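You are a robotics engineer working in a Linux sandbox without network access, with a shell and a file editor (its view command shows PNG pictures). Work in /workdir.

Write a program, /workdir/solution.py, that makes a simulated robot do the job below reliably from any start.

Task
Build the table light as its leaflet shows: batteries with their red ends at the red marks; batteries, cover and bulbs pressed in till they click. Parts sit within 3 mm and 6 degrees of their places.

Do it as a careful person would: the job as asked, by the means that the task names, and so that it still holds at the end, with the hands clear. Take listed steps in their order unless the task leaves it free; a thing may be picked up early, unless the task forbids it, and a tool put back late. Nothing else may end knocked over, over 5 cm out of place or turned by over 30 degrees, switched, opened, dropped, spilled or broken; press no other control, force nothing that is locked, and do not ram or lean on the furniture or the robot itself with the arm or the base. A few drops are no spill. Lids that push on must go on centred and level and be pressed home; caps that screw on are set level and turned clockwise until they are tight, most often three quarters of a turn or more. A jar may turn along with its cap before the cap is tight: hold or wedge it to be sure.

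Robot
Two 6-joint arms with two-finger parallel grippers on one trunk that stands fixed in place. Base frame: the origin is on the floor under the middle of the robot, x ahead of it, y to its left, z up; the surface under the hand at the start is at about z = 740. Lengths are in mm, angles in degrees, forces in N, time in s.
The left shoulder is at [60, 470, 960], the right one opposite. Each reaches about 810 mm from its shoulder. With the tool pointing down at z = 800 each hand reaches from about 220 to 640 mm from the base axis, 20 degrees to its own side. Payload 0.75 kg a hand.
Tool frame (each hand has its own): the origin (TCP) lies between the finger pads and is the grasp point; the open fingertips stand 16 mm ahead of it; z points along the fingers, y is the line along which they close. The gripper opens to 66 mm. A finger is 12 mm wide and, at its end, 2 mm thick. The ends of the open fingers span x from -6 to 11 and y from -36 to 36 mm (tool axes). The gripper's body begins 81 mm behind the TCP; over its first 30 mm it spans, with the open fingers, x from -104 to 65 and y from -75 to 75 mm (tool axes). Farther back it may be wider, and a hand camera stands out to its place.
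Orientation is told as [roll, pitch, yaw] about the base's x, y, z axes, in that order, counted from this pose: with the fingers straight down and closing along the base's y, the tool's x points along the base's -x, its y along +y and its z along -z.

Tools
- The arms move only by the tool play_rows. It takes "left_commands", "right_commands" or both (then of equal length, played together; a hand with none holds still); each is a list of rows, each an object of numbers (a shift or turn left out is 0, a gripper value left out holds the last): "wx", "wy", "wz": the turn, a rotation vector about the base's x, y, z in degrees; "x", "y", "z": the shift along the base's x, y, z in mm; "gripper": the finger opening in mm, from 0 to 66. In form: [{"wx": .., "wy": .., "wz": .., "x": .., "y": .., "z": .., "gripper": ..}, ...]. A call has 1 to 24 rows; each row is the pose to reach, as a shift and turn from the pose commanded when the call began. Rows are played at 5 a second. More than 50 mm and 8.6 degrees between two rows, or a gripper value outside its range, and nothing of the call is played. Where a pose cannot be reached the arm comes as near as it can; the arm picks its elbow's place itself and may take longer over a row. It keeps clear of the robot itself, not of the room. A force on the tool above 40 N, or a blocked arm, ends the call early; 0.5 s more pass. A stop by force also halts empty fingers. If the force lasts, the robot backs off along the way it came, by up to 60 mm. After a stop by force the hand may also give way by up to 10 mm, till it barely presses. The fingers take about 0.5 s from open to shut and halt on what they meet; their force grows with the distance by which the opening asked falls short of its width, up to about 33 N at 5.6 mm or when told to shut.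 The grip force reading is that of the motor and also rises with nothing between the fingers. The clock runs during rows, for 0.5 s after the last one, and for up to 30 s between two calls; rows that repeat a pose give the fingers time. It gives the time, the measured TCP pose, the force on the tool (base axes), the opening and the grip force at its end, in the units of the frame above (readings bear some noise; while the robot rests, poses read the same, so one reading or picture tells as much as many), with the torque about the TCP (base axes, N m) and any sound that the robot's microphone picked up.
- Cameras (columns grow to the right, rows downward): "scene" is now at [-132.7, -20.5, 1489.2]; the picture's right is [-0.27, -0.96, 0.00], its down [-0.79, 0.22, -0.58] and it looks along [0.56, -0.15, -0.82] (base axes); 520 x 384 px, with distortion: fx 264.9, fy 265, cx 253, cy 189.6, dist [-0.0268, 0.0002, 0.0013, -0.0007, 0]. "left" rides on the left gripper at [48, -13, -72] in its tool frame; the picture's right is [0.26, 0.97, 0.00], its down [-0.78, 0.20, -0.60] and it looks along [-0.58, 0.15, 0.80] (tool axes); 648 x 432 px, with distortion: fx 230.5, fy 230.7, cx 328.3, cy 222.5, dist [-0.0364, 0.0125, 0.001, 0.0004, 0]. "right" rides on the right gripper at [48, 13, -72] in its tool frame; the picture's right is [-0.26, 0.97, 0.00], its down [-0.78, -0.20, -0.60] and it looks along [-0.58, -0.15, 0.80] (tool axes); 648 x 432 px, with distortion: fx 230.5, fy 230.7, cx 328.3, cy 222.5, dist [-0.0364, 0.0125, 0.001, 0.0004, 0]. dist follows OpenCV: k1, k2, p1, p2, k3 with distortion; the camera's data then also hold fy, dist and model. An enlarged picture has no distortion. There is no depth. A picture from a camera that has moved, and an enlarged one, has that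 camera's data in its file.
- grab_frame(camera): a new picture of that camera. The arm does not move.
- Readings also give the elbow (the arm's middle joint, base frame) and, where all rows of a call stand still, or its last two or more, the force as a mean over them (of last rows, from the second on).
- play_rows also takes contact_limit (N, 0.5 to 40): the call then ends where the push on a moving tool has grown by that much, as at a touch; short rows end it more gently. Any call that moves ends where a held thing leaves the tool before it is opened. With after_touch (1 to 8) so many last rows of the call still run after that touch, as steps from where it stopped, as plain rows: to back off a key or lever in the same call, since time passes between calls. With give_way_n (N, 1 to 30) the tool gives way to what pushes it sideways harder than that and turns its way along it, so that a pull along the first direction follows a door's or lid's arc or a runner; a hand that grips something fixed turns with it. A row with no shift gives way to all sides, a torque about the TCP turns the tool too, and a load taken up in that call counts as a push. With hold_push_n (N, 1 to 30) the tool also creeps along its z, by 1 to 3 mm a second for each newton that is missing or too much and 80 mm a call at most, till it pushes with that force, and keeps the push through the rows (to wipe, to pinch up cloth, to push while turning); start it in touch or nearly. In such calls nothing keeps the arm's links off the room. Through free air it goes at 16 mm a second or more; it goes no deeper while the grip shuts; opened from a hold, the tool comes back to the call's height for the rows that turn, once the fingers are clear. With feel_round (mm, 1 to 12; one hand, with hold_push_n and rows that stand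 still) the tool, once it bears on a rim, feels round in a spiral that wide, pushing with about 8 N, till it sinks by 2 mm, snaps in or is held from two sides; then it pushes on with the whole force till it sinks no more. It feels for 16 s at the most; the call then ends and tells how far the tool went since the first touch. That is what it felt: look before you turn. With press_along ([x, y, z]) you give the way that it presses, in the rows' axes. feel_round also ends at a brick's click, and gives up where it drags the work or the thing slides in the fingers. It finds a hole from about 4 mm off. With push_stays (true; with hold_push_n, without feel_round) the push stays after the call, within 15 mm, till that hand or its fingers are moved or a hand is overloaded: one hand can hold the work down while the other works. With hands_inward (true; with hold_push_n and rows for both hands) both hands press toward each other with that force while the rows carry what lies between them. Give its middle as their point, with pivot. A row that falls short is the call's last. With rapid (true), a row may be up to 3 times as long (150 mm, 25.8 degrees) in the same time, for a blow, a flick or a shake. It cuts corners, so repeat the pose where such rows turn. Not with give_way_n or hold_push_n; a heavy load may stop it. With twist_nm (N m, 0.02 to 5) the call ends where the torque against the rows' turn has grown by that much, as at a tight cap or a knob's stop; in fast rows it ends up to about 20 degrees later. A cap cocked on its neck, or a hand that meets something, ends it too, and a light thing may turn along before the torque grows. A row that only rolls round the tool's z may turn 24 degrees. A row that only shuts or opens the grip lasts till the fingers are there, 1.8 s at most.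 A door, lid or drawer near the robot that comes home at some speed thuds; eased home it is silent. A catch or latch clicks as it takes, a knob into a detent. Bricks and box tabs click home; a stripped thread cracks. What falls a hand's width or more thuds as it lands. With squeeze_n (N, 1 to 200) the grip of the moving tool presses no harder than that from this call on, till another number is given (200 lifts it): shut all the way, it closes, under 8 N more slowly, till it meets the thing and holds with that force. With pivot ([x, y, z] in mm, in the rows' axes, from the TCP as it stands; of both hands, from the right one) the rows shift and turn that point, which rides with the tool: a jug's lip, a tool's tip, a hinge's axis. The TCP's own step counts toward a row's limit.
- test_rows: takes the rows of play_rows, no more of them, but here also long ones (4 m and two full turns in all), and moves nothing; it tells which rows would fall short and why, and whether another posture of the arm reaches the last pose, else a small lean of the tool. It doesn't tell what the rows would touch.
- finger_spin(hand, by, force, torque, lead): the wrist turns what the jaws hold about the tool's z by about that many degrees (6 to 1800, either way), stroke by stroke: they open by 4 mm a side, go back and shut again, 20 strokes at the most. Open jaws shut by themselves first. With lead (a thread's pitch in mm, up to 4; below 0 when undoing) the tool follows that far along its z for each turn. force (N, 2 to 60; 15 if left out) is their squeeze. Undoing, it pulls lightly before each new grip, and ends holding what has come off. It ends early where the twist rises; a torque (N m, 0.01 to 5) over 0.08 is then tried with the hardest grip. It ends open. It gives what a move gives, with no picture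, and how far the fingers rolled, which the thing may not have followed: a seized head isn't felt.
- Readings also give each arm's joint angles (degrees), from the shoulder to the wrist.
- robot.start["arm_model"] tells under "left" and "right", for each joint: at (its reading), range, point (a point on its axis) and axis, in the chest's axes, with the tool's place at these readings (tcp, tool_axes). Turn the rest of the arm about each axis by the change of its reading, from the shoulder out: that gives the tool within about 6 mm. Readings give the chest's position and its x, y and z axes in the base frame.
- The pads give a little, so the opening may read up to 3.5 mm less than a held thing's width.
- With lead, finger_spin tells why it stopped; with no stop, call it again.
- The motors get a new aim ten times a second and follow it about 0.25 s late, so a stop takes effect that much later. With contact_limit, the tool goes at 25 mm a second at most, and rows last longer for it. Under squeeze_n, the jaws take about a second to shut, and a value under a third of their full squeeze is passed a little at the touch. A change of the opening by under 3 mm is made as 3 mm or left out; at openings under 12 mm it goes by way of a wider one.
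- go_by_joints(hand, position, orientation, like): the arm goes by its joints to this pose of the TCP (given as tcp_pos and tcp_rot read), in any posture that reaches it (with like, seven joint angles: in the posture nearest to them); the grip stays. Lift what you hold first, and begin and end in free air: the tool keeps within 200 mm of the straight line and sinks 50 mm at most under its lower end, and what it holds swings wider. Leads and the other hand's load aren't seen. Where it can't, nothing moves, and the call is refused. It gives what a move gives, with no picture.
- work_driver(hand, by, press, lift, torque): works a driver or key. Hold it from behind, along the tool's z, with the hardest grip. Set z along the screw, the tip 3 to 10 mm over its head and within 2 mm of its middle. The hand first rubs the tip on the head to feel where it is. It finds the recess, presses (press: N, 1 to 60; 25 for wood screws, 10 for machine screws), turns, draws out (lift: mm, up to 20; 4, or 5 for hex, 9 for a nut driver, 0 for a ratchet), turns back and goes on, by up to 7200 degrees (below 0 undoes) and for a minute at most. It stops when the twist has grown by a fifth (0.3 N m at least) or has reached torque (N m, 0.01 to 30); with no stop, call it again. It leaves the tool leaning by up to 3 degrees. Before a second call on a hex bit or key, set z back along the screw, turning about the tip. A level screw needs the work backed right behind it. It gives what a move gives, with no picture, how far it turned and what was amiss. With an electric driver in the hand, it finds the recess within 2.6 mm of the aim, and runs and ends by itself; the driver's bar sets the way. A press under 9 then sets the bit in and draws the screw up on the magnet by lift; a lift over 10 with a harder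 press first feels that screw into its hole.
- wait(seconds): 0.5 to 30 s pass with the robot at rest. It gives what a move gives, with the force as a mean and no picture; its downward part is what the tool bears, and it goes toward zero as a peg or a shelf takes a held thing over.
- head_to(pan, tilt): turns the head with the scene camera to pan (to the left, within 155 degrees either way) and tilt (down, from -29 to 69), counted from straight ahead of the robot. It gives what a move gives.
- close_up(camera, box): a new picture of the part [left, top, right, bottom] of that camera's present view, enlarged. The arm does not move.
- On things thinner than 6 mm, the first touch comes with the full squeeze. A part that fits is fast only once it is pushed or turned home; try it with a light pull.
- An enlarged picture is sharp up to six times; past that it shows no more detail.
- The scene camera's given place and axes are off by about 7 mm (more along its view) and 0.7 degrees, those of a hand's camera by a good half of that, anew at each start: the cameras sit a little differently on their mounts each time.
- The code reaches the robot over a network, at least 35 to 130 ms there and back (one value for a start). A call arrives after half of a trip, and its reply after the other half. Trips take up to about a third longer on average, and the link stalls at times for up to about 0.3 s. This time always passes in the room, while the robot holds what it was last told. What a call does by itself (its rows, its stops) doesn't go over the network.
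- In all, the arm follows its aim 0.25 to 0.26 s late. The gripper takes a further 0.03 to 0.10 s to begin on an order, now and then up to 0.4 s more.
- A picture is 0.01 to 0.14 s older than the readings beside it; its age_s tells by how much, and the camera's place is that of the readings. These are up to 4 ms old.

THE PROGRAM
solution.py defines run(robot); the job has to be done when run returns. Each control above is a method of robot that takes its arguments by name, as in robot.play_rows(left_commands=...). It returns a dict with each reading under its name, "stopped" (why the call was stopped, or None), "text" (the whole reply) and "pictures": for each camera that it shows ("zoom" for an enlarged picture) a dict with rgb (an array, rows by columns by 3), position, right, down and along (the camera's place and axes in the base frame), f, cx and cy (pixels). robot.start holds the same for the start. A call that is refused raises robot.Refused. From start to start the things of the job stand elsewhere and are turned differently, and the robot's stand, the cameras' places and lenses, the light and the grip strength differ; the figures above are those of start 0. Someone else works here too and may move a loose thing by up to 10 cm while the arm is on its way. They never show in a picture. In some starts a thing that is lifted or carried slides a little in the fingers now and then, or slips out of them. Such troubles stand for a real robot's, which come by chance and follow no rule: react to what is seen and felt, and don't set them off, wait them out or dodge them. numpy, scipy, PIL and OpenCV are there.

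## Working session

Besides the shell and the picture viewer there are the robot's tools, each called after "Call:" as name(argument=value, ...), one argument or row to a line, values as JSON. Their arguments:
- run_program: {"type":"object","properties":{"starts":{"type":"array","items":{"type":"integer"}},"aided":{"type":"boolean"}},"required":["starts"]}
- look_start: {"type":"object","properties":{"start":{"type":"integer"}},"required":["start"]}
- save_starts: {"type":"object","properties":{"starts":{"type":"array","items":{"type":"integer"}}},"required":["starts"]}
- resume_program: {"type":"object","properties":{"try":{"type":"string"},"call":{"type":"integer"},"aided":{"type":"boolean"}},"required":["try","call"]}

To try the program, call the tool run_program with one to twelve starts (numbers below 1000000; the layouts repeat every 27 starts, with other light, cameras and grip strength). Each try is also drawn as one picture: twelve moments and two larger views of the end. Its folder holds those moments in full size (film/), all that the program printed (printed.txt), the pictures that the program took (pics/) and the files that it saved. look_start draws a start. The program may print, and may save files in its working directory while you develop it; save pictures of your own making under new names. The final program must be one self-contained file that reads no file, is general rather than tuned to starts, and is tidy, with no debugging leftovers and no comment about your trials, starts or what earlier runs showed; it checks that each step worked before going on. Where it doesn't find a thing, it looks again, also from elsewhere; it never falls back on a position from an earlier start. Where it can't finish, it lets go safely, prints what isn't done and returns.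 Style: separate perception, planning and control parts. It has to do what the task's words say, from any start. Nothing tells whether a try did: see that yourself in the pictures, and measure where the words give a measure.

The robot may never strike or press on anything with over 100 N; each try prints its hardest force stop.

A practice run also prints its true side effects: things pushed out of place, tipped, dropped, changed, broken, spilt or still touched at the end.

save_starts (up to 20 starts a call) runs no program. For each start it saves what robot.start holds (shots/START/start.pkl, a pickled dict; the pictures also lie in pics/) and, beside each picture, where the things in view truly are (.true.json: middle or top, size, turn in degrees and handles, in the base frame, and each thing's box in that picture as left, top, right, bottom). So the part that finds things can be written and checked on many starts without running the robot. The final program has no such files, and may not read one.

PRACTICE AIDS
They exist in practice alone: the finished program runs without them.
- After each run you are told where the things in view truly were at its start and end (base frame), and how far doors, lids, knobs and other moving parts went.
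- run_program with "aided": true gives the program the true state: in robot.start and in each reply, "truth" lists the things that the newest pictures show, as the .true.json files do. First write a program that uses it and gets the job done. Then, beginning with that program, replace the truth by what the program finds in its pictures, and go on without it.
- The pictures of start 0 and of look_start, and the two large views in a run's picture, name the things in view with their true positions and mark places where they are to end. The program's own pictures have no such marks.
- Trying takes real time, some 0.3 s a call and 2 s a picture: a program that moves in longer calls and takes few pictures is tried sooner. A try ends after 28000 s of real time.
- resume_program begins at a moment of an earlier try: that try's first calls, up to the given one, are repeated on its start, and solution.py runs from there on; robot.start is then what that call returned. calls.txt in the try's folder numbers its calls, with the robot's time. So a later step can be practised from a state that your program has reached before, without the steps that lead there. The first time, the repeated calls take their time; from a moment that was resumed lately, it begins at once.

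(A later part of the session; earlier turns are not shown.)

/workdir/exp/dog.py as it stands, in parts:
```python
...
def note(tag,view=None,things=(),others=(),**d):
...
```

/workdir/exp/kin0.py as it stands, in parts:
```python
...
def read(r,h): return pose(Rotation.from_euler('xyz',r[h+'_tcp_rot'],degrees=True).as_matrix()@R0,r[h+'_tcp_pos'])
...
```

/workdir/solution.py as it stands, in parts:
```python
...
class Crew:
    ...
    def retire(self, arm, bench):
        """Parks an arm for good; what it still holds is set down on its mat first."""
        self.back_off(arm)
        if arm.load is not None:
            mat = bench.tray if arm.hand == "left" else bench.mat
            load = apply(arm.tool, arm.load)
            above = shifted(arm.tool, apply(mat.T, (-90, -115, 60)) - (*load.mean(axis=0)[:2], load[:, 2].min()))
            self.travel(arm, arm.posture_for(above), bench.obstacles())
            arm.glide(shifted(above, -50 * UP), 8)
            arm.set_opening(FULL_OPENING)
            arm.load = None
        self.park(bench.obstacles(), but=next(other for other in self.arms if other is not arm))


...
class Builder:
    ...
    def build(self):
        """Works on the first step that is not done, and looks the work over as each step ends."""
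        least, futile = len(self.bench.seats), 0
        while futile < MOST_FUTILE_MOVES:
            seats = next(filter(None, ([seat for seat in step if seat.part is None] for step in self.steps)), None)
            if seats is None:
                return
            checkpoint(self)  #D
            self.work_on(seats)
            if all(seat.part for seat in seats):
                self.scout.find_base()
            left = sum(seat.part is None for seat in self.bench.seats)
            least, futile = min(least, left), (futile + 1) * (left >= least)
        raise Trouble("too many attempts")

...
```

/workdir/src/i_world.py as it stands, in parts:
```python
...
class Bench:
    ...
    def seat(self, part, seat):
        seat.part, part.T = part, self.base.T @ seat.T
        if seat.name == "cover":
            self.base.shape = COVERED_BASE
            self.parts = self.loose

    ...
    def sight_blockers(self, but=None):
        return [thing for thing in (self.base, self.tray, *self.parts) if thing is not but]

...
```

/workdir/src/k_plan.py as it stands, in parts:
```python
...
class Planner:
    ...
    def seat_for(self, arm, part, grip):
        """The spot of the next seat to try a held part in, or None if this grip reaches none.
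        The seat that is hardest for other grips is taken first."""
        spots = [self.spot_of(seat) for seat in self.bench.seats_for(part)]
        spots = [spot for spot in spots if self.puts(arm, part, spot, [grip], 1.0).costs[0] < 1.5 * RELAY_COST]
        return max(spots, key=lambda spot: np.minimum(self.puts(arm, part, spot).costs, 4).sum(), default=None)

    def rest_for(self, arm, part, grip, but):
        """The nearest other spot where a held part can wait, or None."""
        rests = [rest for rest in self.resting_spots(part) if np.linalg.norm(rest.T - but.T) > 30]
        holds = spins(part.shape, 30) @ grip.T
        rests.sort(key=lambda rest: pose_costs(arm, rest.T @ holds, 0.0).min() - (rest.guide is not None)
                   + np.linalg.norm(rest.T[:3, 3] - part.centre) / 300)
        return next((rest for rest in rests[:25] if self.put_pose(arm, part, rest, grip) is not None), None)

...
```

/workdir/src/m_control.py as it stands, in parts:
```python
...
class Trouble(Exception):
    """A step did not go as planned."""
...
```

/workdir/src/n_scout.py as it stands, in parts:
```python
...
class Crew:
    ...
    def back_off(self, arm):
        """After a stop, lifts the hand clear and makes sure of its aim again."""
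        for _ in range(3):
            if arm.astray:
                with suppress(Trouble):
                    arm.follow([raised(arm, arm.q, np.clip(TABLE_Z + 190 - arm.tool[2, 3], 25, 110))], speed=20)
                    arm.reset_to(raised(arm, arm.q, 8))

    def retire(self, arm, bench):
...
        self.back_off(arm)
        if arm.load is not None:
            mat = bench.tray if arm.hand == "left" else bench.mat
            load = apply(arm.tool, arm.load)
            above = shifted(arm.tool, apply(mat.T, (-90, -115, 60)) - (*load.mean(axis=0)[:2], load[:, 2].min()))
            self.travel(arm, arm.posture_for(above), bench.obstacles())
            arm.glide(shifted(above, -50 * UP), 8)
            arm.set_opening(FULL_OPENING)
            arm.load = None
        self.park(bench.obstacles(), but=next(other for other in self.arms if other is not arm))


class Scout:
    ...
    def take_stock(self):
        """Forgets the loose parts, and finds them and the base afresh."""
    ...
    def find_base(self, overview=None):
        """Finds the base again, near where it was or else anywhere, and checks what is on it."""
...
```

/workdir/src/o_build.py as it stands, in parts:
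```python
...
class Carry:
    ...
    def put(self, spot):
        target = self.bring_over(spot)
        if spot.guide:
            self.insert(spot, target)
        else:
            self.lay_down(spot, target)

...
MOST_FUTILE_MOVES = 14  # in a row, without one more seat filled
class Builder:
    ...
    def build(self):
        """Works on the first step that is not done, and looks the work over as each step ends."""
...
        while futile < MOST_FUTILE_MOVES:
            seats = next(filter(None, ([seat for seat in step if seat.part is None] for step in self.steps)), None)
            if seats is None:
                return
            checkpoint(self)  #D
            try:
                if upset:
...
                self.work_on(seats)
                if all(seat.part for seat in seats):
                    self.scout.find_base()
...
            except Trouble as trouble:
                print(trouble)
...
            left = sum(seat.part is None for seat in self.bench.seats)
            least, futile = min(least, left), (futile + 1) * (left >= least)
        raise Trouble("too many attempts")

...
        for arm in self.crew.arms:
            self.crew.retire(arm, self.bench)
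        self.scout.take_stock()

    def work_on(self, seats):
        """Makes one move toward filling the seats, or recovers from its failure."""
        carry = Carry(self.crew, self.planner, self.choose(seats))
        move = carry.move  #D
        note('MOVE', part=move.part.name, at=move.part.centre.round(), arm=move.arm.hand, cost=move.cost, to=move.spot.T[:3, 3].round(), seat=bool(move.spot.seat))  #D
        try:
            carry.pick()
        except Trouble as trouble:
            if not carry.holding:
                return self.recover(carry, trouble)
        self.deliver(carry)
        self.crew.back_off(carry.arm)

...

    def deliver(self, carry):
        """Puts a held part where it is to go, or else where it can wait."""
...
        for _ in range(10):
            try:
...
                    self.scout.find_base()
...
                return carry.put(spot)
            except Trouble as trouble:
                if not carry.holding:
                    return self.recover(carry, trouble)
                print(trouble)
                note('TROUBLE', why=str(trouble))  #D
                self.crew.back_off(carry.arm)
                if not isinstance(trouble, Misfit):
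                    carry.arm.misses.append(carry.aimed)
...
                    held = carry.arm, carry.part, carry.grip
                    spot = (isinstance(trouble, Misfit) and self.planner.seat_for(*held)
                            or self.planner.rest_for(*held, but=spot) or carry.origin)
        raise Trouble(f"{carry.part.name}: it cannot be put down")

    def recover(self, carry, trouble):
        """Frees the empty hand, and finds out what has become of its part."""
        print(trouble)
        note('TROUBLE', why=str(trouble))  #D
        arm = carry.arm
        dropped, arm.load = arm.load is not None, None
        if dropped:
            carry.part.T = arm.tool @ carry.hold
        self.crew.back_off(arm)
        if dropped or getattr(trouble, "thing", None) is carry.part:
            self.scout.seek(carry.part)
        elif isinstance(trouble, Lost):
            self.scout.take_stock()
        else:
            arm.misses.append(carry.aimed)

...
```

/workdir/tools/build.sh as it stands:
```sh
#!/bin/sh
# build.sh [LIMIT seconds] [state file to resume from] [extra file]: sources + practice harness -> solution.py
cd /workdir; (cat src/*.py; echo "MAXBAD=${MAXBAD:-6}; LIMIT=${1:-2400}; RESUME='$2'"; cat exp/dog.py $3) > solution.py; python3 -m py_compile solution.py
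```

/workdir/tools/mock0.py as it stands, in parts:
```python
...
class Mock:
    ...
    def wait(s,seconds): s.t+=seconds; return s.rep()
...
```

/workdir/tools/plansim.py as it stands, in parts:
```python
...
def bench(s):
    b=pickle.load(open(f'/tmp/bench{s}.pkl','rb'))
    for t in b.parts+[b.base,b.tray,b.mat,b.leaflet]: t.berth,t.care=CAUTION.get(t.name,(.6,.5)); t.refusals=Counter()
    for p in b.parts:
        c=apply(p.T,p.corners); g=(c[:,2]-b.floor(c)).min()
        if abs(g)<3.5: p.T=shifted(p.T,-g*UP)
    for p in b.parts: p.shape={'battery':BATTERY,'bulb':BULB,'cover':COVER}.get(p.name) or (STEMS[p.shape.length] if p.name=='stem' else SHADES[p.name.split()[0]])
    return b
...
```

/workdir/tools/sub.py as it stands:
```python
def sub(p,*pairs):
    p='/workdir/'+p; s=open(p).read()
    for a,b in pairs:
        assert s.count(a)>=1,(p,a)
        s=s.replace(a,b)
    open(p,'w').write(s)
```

```bash
cd /workdir; python3 - <<'E'
exec(open('tools/sub.py').read())
s=open('src/o_build.py').read()
a=s.index("    def deliver(self, carry):"); b=s.index("    def recover(self, carry, trouble):")
s=s[:a]+'''    def deliver(self, carry):
        """Puts a held part where it is to go, or else where it can wait."""
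        spot, searches, shifted_base = carry.move.spot, 2, False
        for _ in range(10):
            try:
                if shifted_base:
                    self.scout.find_base()
                    if spot.guide not in self.bench.sight_blockers():
                        raise Trouble(f"the {spot.guide.name} is gone")
                return carry.put(spot)
            except Trouble as trouble:
                if not carry.holding:
                    return self.recover(carry, trouble)
                print(trouble)
                note('TROUBLE', why=str(trouble))  #D
                self.crew.back_off(carry.arm)
                if not isinstance(trouble, Misfit):
                    carry.arm.misses.append(carry.aimed)
                shifted_base = isinstance(trouble, Lost) and spot.seat is not None and searches > 0
                searches -= shifted_base
                if not shifted_base:
                    held = carry.arm, carry.part, carry.grip
                    spot = (isinstance(trouble, Misfit) and self.planner.seat_for(*held)
                            or self.planner.rest_for(*held, but=spot) or carry.origin)
        raise Trouble(f"{carry.part.name}: it cannot be put down")

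'''+s[b:]
open('src/o_build.py','w').write(s)
sub('src/o_build.py',
('''        least, futile = len(self.bench.seats), 0
        while futile < MOST_FUTILE_MOVES:
''','''        least, futile, upset = len(self.bench.seats), 0, False
        while futile < MOST_FUTILE_MOVES:
'''),
('''            self.work_on(seats)
            if all(seat.part for seat in seats):
                self.scout.find_base()
''','''            try:
                if upset:
                    self.start_afresh()
                self.work_on(seats)
                if all(seat.part for seat in seats):
                    self.scout.find_base()
                upset = False
            except Trouble as trouble:
                print(trouble)
                note('TROUBLE', why='UPSET ' + str(trouble))  #D
                futile, upset = futile + 3, True
'''),
('''    def work_on(self, seats):''','''    def start_afresh(self):
        """Empties the hands and maps the bench anew."""
        for arm in self.crew.arms:
            self.crew.retire(arm, self.bench)
        self.scout.take_stock()

    def work_on(self, seats):'''))
sub('src/n_scout.py',
('"""Parks an arm for good; what it still holds is set down on its mat first."""','"""Parks an arm; what it still holds is set down on its mat first."""'))
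E
sed -n 1,141p src/h_paint.py; sed -n 95,313p src/i_find.py
```

```text
# ======================================================================================
# Perception, part 4: telling things by their colours
# ======================================================================================

# Each paint's colour, in a light in which the mats read (1, 1, 1), and its range of brightness.
PAINTS = {"mat": ((1.0, 1.0, 1.0), 0.58, 1.5), "wood": ((0.88, 0.71, 0.51), 0.3, 1.4),
          "walnut": ((0.76, 0.56, 0.38), 0.1, 1.1), "black": ((1.0, 1.0, 1.0), 0.02, 0.46),
          "yellow": ((0.68, 0.5, 0.12), 0.25, 1.6), "glass": ((1.0, 0.94, 0.8), 0.75, 1.6),
          "collar": ((0.26, 0.35, 0.27), 0.1, 0.5), "red": ((0.8, 0.19, 0.14), 0.25, 1.4),
          "green": ((0.23, 0.58, 0.26), 0.25, 1.2), "purple": ((0.56, 0.26, 0.69), 0.25, 1.2),
          "blue": ((0.22, 0.36, 0.76), 0.2, 1.3)}
PAINT = {name: i for i, name in enumerate(PAINTS)}
LEVELS = 64
UNSEEN = LEVELS ** 3


def paint_table():
    """For each colour code, how likely it is each paint. The last code, UNSEEN, is none of them."""
    level = 1.6 * ((np.arange(LEVELS, dtype=np.float32) + 0.5) / LEVELS) ** 2
    rgb = np.stack(np.meshgrid(level, level, level, indexing="ij"), axis=-1).reshape(-1, 3)
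    hue, bright = rgb / rgb.sum(axis=1, keepdims=True), np.log(rgb.max(axis=1))
    likely = []
    for colour, dim, light in PAINTS.values():
        own = np.array(colour, np.float32) / sum(colour)
        width = 0.012 + 0.17 * np.linalg.norm(own - 1 / 3) + 0.005 / (rgb.max(axis=1) + 0.05)
        off = ((hue - own) ** 2).sum(axis=1) / width ** 2
        off += (np.maximum(np.maximum(np.log(dim) - bright, bright - np.log(light)), 0) / 0.1) ** 2
        likely.append((1 + off / 6) ** -8)
    likely = np.array(likely, np.float32).T
    return np.vstack([likely / (likely.sum(axis=1, keepdims=True) + 1e-5), np.zeros(len(PAINTS), np.float32)])


PAINT_TABLE = paint_table()


class Painting:
    """A view as colour codes, white-balanced on points whose colours are known, with the depth
    at which the scenery ends its sight."""

    def __init__(self, view, points, colours, scenery):
        self.view, seen = view, view.shows(points)
        picture = view.blurred()
        if seen.sum() > 20:
            white = np.median(sample(picture, view.project(points[seen])[None])[0] / colours[seen], axis=0)
        else:
            white = picture.mean(axis=(0, 1)) / PAINTS["wood"][0]
        level = np.minimum(np.sqrt(picture / (1.6 * np.maximum(white, 1))) * LEVELS, LEVELS - 1)
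        self.codes = level.astype(np.int32) @ np.array([LEVELS ** 2, LEVELS, 1], np.int32)
        self.codes[view.rgb.max(axis=2) == 0] = UNSEEN
        self.codes[[0, -1]] = self.codes[:, [0, -1]] = UNSEEN
        for blind in view.blinds:
            self._blank(apply(view.T, blind.corners))
        pixels = np.stack(np.meshgrid(*(np.arange(2, size + 4, 4) for size in view.size)), axis=-1)
        far = view.eye + 2000 * view.ray(pixels.reshape(-1, 2))
        met = [solid.met_at(apply(inv(thing.T), far), apply(inv(thing.T), view.eye), 0.0)
               for thing in scenery for solid in thing.shape.solids[:3]]
        self.depth = 2000 * np.min(met, axis=0).reshape(pixels.shape[:2])

    def _blank(self, corners):
        outline = cv2.convexHull(np.clip(self.view.project(corners), -2e4, 2e4).astype(np.int32))
        cv2.fillConvexPoly(self.codes, outline, UNSEEN)

    def blank(self, thing, solids=None, swell=1.5):
        """Takes what a known thing covers out of the picture."""
        if self.view.depth(apply(thing.T, thing.corners)).min() > 10:
            for solid in solids or thing.shape.solids:
                outward = np.sign(solid.corners - solid.corners.mean(axis=0))
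                self._blank(apply(thing.T, solid.corners + swell * outward))

    def share(self, *paints):
        return PAINT_TABLE[:, [PAINT[paint] for paint in paints]].sum(axis=1)[self.codes]

    def codes_at(self, points):
        u, v = np.moveaxis(np.clip(self.view.project(points) + 0.5, 0, self.view.size - 1).astype(int), -1, 0)
        return np.where(self.view.depth(points) < self.depth[v // 4, u // 4] + 14, self.codes[v, u], UNSEEN)


def far_apart(points, count):
    """So many of the points, spread evenly among them."""
    away, chosen = -np.linalg.norm(points - points.mean(axis=0), axis=1), []
    for i in range(count):
        chosen.append(points[away.argmax()])
        from_it = np.linalg.norm(points - chosen[-1], axis=1)
        away = np.minimum(away, from_it) if i else from_it
    return np.array(chosen)


class Stencil:
    """The paints that a turned shape shows, for each ten degrees between its axis and the line of
    sight: spots (along the axis as seen, across it, toward the eye) on each piece and round it."""

    def __init__(self, shape, paints, hollow=0.0):
        self.shape = shape
        own = sorted({PAINT[paint] for paint in paints if paint})
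        self.table = np.c_[PAINT_TABLE[:, own], 1 - PAINT_TABLE[:, own].sum(axis=1)]
        self.column = np.repeat(np.arange(len(own) + 1), 18)
        pieces = np.array([own.index(PAINT[paint]) if paint else len(own) + 1 for paint in paints] + [-1])
        sides = [self._side(angle, pieces, len(own), hollow) for angle in np.radians(np.arange(5, 180, 10))]
        self.spots, self.weights = (np.array(part, np.float32) for part in zip(*sides))

    def _side(self, angle, pieces, count, hollow):
        sin, cos, origin = np.sin(angle), np.cos(angle), np.array([30, 30])
        drawn = np.full((60, 140), -1, np.int32)
        for i, solid in list(enumerate(self.shape.solids))[::1 if cos > 0 else -1]:
            flat = solid.corners @ np.array([[-cos, 0, sin], [0, 1, 0]]).T + origin
            cv2.fillConvexPoly(drawn, cv2.convexHull(np.round(flat).astype(np.int32)), i)
        away = cv2.distanceTransform((drawn < 0).astype(np.uint8), cv2.DIST_L2, 3)
        v, u = np.mgrid[:60, :140] - origin[:, None, None]
        through = np.all([np.hypot((u - z * sin) / cos, v) < hollow for z in (0, self.shape.length)], axis=0)
        inner = [cv2.distanceTransform(((pieces[drawn] == i) & ~through).astype(np.uint8), cv2.DIST_L2, 3)
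                 for i in range(count)]
        masks = [depth > np.clip(depth.max() - 1, 1, 2.2) for depth in inner]
        spots, weights = [], []
        for mask in masks + [(away > 3) & (away < 6)]:
            every = np.c_[u[mask], v[mask]] if mask.any() else np.zeros((1, 2))
            chosen = far_apart(every, 18)
            depth = np.clip(chosen[:, 0] / sin, 0, self.shape.length) * cos if sin > 0.5 else \
                np.full(18, self.shape.length * max(cos, 0))
            spots.append(np.c_[chosen, depth])
            weights.append(np.full(18, min(np.sqrt(mask.sum()), 12.0)))
        return np.vstack(spots), np.concatenate(weights) / np.sum(weights)

    def likeness(self, paintings, origins, axes):
        """How well the shape at each origin and axis agrees with the paintings, from 0 to 1."""
        hits = np.full((len(axes), self.column.max() + 1), 0.03, np.float32)
        seen = np.full_like(hits, 0.07)
        for painting in paintings:
            eye = painting.view.eye
            sight = unit(eye - origins - axes * self.shape.length / 2)
            cos = (sight * axes).sum(axis=1, keepdims=True)
            along = unit(axes - cos * sight)
            side = (np.degrees(np.arccos(np.clip(cos[:, 0], -0.999, 0.999))) / 10).astype(int)
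            points = origins[:, None] + self.spots[side] @ np.stack([along, np.cross(sight, along), sight], axis=1)
            codes = painting.codes_at(points)
            weight = self.weights[side] * (codes != UNSEEN)
            hits += (weight * self.table[codes, self.column]).reshape(len(axes), -1, 18).sum(axis=2)
            seen += weight.reshape(len(axes), -1, 18).sum(axis=2)
        share, weight = hits / seen, np.sqrt(seen[:, :-1])
        return share[:, -1] * np.exp((weight * np.log(share[:, :-1])).sum(axis=1) / weight.sum(axis=1))


def read_leaflet(view, leaflet):
    """The shades' colours and the stems' lengths along the base's x, from the leaflet's picture of
    the finished light; None if that does not show."""
    across, up = np.meshgrid(np.arange(0, -105, -0.5), np.arange(10, 135, 0.5))
    points = apply(leaflet.T, np.stack([0 * up, across, up], axis=-1).reshape(-1, 3))
    paper = points[::97]
    painting = Painting(view, paper, np.full(paper.shape, 0.9), [leaflet])
    likely, found = PAINT_TABLE[painting.codes_at(points)].reshape(*up.shape, -1), []
    for colour in SHADES:
        count, _, sizes, middles = cv2.connectedComponentsWithStats(
            tidy_mask(likely[..., PAINT[colour]] > 0.5, 5, 9))
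        if count < 2:
            return None
        found.append((*middles[1 + sizes[1:, cv2.CC_STAT_AREA].argmax()] / 2, colour))
    along, height, colours = zip(*sorted(found))
    if np.abs(np.diff(along) / np.mean(np.diff(along)) - 1).max() > 0.35:
        return None
    ranks = np.argsort(np.argsort(np.array(height) + ROW_SLOPE * np.array(along)))
    return colours, [KIT_STEMS[rank] for rank in ranks]


def find_fingers(views, said_mount):
    """The fit of a hand's open fingers, in its tool frame with the camera where it is said to be."""
    own = [View(view.rgb, view.f, view.centre, said_mount) for view in views]
    jaws = Thing("jaws", JAWS, np.eye(4))
    J = lever(said_mount[:3, 3], jaws.centre) @ block_diag(said_mount[:3, :3], said_mount[:3, :3])
    doubt = J @ spread(3.5, 3.5, 6, 0.4, 0.4, 0.4) @ J.T
    starts = [slide_pose(view, jaws, pose(p=depth * said_mount[:3, 2]), (), 10, 0.8)
              for view in own for depth in range(-15, 16, 3)]
    starts.sort(key=lambda start: -start[0])
    return max((align(jaws, own, (), doubt, 2.0, start) for _, start in starts[:5]), key=lambda fit: fit.share)


def on_axis(origin, axis):
    """A pose at the origin whose z is the axis."""
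    return pose(rot(turn_between(UP, axis)), origin)


def directions(count):
    """So many directions, spread evenly; the first is straight up."""
    z, turn = np.linspace(1, -1, count), 2.39996 * np.arange(count)
    return np.c_[np.sqrt(1 - z * z) * np.cos(turn), np.sqrt(1 - z * z) * np.sin(turn), z]


def heap(blob):
    """A stand-in for an unknown thing, as wide as its patch and narrowing upward."""
    half, height = np.array([blob.length, blob.width]) / 2, min(0.45 * blob.width, 80)
    steps = [((-k * half[0], k * half[0]), (-k * half[1], k * half[1]), (0, h * height))
             for k, h in ((0.8, 0.35), (0.6, 1.0))]
    return Thing("clutter", Blocks([], plain=steps), flat_pose(*blob.centre[:2], blob.yaw), berth=-6.0)


class Kind:
    """A kind of turned part: a stencil for each of its sizes; the patches that give one away, as
    (paint, least and most area, distance from the part's top); the tilts at which it comes to
    rest; and the likeness that it usually has."""

    def __init__(self, name, shapes, paints, clues, rests, usual, hollow=0.0):
        self.name, self.clues, self.rests, self.usual = name, clues, np.array(rests, float), usual
        self.stencils = [Stencil(shape, paints, hollow) for shape in shapes]

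    def rested(self, axes):
        """The axes, tipped to the nearest tilt at which the part rests."""
        tilt = np.radians(self.rests[np.abs(angle_between(axes, UP)[:, None] - self.rests).argmin(axis=1)])
        return np.c_[unit(axes[:, :2]) * np.sin(tilt)[:, None], np.cos(tilt)]


KINDS = {kind.name: kind for kind in [
    Kind("battery", [BATTERY], ["blue", "red"], [("red", 50, 330, 7), ("blue", 120, 800, 32)], [90], 0.85),
    Kind("bulb", [BULB], [None, "collar", "glass"], [("collar", 25, 220, 26), ("glass", 90, 420, 12)],
         [0, 86], 0.75),
    Kind("stem", STEMS.values(), ["yellow"] * 3 + ["black"] * 2,
         [("black", 150, 1200, 9), ("yellow", 300, 2400, 35)], [0, 84], 0.65),
    *[Kind(colour + " shade", [shape], [colour], [(colour, 400, 3200, 20)], [0, 90], 0.8, hollow=17.0)
      for colour, shape in SHADES.items()]]}


def refit(part, views, others, doubt):
    """The best fit of a part's edges, begun where it is believed to be or with it at rest there."""
    axis = KINDS[part.name].rested(part.T[None, :3, 2])[0]
    at_rest = twist_pose(np.r_[0, 0, 0, turn_between(part.T[:3, 2], axis)], part.centre) @ part.T
    return max((align(part, views, others, doubt, 4.0, start) for start in (at_rest, part.T)),
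               key=lambda fit: fit.share)


class Search:
    """Looks for loose parts in a set of views."""

    def __init__(self, bench, views):
        self.bench, self.chance = bench, np.random.default_rng(0)
        scenery = (bench.tray, bench.base, bench.leaflet)
        self.paintings = [Painting(view, *bench.swatches(), scenery) for view in views]
        for painting in self.paintings:
            painting.blank(bench.base, bench.base.shape.solids[1:])
            for part in bench.parts:
                painting.blank(part)

    def find(self, kind, wanted):
        """Adds up to so many parts of the kind to the bench, and gives them."""
        found, doubtful = [], []
        for view, pixel, below_top in self._clues(kind):
            if len(found) == wanted:
                break
            part = self._best_at(kind, view, pixel, below_top)
            if part is not None and self._is_new(part):
                (found if part.credit > SURE else doubtful).append(part)
                if part.credit > SURE:
                    self._keep(part)
        for part in sorted(doubtful, key=lambda part: -part.credit):
            if len(found) < wanted and part.credit > LIKELY and self._is_new(part):
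                found.append(self._keep(part))
        self.rejected = [part for part in doubtful if self._is_new(part)]  #D
        return found

    def find_cover(self):
        views, fits = [painting.view for painting in self.paintings], []
        for painting in self.paintings:
            for blob in blobs(painting.view, tidy_mask(painting.share("black", "collar") > 0.5, 7, 7), TABLE_Z + 20):
                if 95 < blob.length < 170 and 22 < blob.width < 70 and not any(fit.share > 0.75 for fit in fits):
                    cover = Thing("cover", COVER, flat_pose(*blob.centre[:2], blob.yaw, self.bench.floor(blob.centre)))
                    fits.append(align(cover, views, self.bench.sight_blockers(), spread(8, 8, 4, 3, 3, 6), 9.0))
        fit = max(fits, key=lambda fit: fit.share * min(fit.count, 100), default=None)
        if fit is None or fit.share < 0.5:
            return []
        return [self._keep(Thing("cover", COVER, fit.T))]

    def find_clutter(self):
        """Adds a heap for each big thing on the bench that the first view shows and the kit lacks."""
        painting, bench = self.paintings[0], self.bench
        foreign = painting.share("mat", "black", "red", "green", "purple", "blue") > 0.5
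        foreign = foreign.astype(np.uint8)
        for thing in (bench.tray, bench.mat):
            outline = painting.view.project(apply(thing.T, thing.shape.solids[0].corners * [1.02, 1.03, 1]))
            cv2.fillConvexPoly(foreign, cv2.convexHull(outline.astype(np.int32)), 0)
        x, y = bench.tray.centre[:2]
        zone = [(x + dx, side, TABLE_Z) for dx in (-150, 230) for side in (bench.mat.centre[1], y + 410)]
        cv2.fillConvexPoly(foreign, cv2.convexHull(
            painting.view.project(apply(bench.leaflet.T, bench.leaflet.corners)).astype(np.int32)), 0)
        foreign &= cv2.fillConvexPoly(0 * foreign, cv2.convexHull(painting.view.project(zone).astype(np.int32)), 1)
        for blob in blobs(painting.view, tidy_mask(foreign, 9, 21), TABLE_Z + 15):
            if blob.area > 3800:
                bench.clutter.append(heap(blob))

    def _is_new(self, part):
        """Whether the part takes room that no known thing takes."""
        axis = apply(part.T, np.linspace(0.2, 0.8, 5)[:, None] * part.shape.length * UP)
        return self.bench.holds(part.centre) and all(other.distance(axis).min() > 2 for other in self.bench.parts)

    def _keep(self, part):
        for painting in self.paintings:
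            painting.blank(part)
        self.bench.parts.append(part)
        return part

    def _clues(self, kind):
        for paint, least, most, below_top in kind.clues:
            for painting in self.paintings:
                view = painting.view
                for blob in blobs(view, tidy_mask(painting.share(paint) > 0.5, 5, 3), TABLE_Z + 20):
                    area = cv2.contourArea(blob.outline.astype(np.float32)) / view.scale(blob.centre) ** 2
                    u, v = blob.outline.astype(int).T
                    if least < area < most and np.mean(painting.codes[v, u] == UNSEEN) < 0.6:
                        yield view, blob.pixel, below_top

    def _afloat(self, shape, tops, axes):
        """How far the part would be above what is under it, and above the table."""
        z, r = np.array([spot for profile, _ in shape.pieces for spot in profile], float).T
        spots = tops[:, None] + (z[:, None] - shape.length) * axes[:, None]
        lowest = spots[..., 2] - r * np.sqrt(np.maximum(1 - axes[:, 2:] ** 2, 0))
        floor = np.minimum(self.bench.floor(spots), np.where(axes[:, 2:] > 0.9, TABLE_Z + MAT_TOP, np.inf))
        return (lowest - floor).min(axis=1), lowest.min(axis=1) - TABLE_Z

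    def _score(self, kind, stencil, paintings, tops, axes):
        """The likeness, lowered where the part would lean, float or lie within the table."""
        over_floor, over_table = self._afloat(stencil.shape, tops, axes)
        amiss = np.clip(over_floor - 2, 0, 20) / 40 + np.maximum(-over_table - 2, 0) / 15
        amiss += 0.07 * np.minimum(angle_between(axes, kind.rested(axes)) / 6, 1)
        return stencil.likeness(paintings, tops - stencil.shape.length * axes, axes) / (1 + amiss)

    def _best_at(self, kind, view, pixel, below_top):
        """The part of that kind that best explains a patch at the pixel, with the credit that its
        colours and its edges give it."""
        heights = np.arange(TABLE_Z + 5, TABLE_Z + 45 + kind.stencils[-1].shape.length - below_top, 6)
        anchors = np.array([view.at_height(pixel, z) for z in heights])
        paintings = [painting for painting in self.paintings if painting.view.shows(anchors).any()]
        ways = directions(110)[:55 + 55 * ("shade" not in kind.name)]
        axes = np.repeat(ways, len(anchors), axis=0)
        tops = np.tile(anchors, (len(ways), 1)) + below_top * axes
        score = kind.stencils[0].likeness(paintings, tops - kind.stencils[0].shape.length * axes, axes)
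        best = (score - 0.0005 * tops[:, 2]).argmax()
        if score[best] < 0.25:
            return None
        climbs = [self._climb(kind, stencil, paintings, tops[best], axes[best]) for stencil in kind.stencils]
        parts, least = [], max(0.3, 0.9 * max(score for score, _ in climbs))
        for score, part in climbs:
            views = [painting.view for painting in paintings if painting.view.shows(part.centre).any()]
            if score > least and views:
                fit = refit(part, views, self.bench.sight_blockers(), spread(3, 3, 3, 7, 7, 7))
                part.T, part.credit = fit.T, min(score / kind.usual, 1) ** 1.5 * fit.share
                part.dbg=(round(score/kind.usual,2),round(fit.share,2))  #D
                parts.append(part)
        return max(parts, key=lambda part: part.credit, default=None)

    def _climb(self, kind, stencil, paintings, top, axis):
        """Betters a pose by trying others round it; half of them are put at rest."""
        length = stencil.shape.length
        for size in (5.0, 4.0, 3.0, 2.0, 1.3, 0.8):
            steps = size * np.vstack([np.zeros(6), self.chance.normal(size=(119, 6)) * 0.7])
            axes = unit(length * axis + steps[:, :3] - 1.5 * steps[:, 3:])
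            tops = top + steps[:, :3]
            rested = kind.rested(axes[60:])
            tops[60:] += min(length, 40) / 2 * (rested - axes[60:])
            axes[60:] = rested
            tops[90:, 2] -= self._afloat(stencil.shape, tops[90:], axes[90:])[0]
            score = self._score(kind, stencil, paintings, tops, axes)
            top, axis = tops[score.argmax()], axes[score.argmax()]
        return score.max(), Thing(kind.name, stencil.shape, on_axis(top - length * axis, axis))
```

```bash
cd /workdir; MAXBAD=10 tools/build.sh 4800 && cp solution.py /tmp/sol_030.py; df -h /workdir | tail -1; du -sh runs; python3 -m pyflakes solution.py 2>/dev/null | head
```

```text
/dev/vda        252G  4.5G   77G   6% /
2.9G	runs
```

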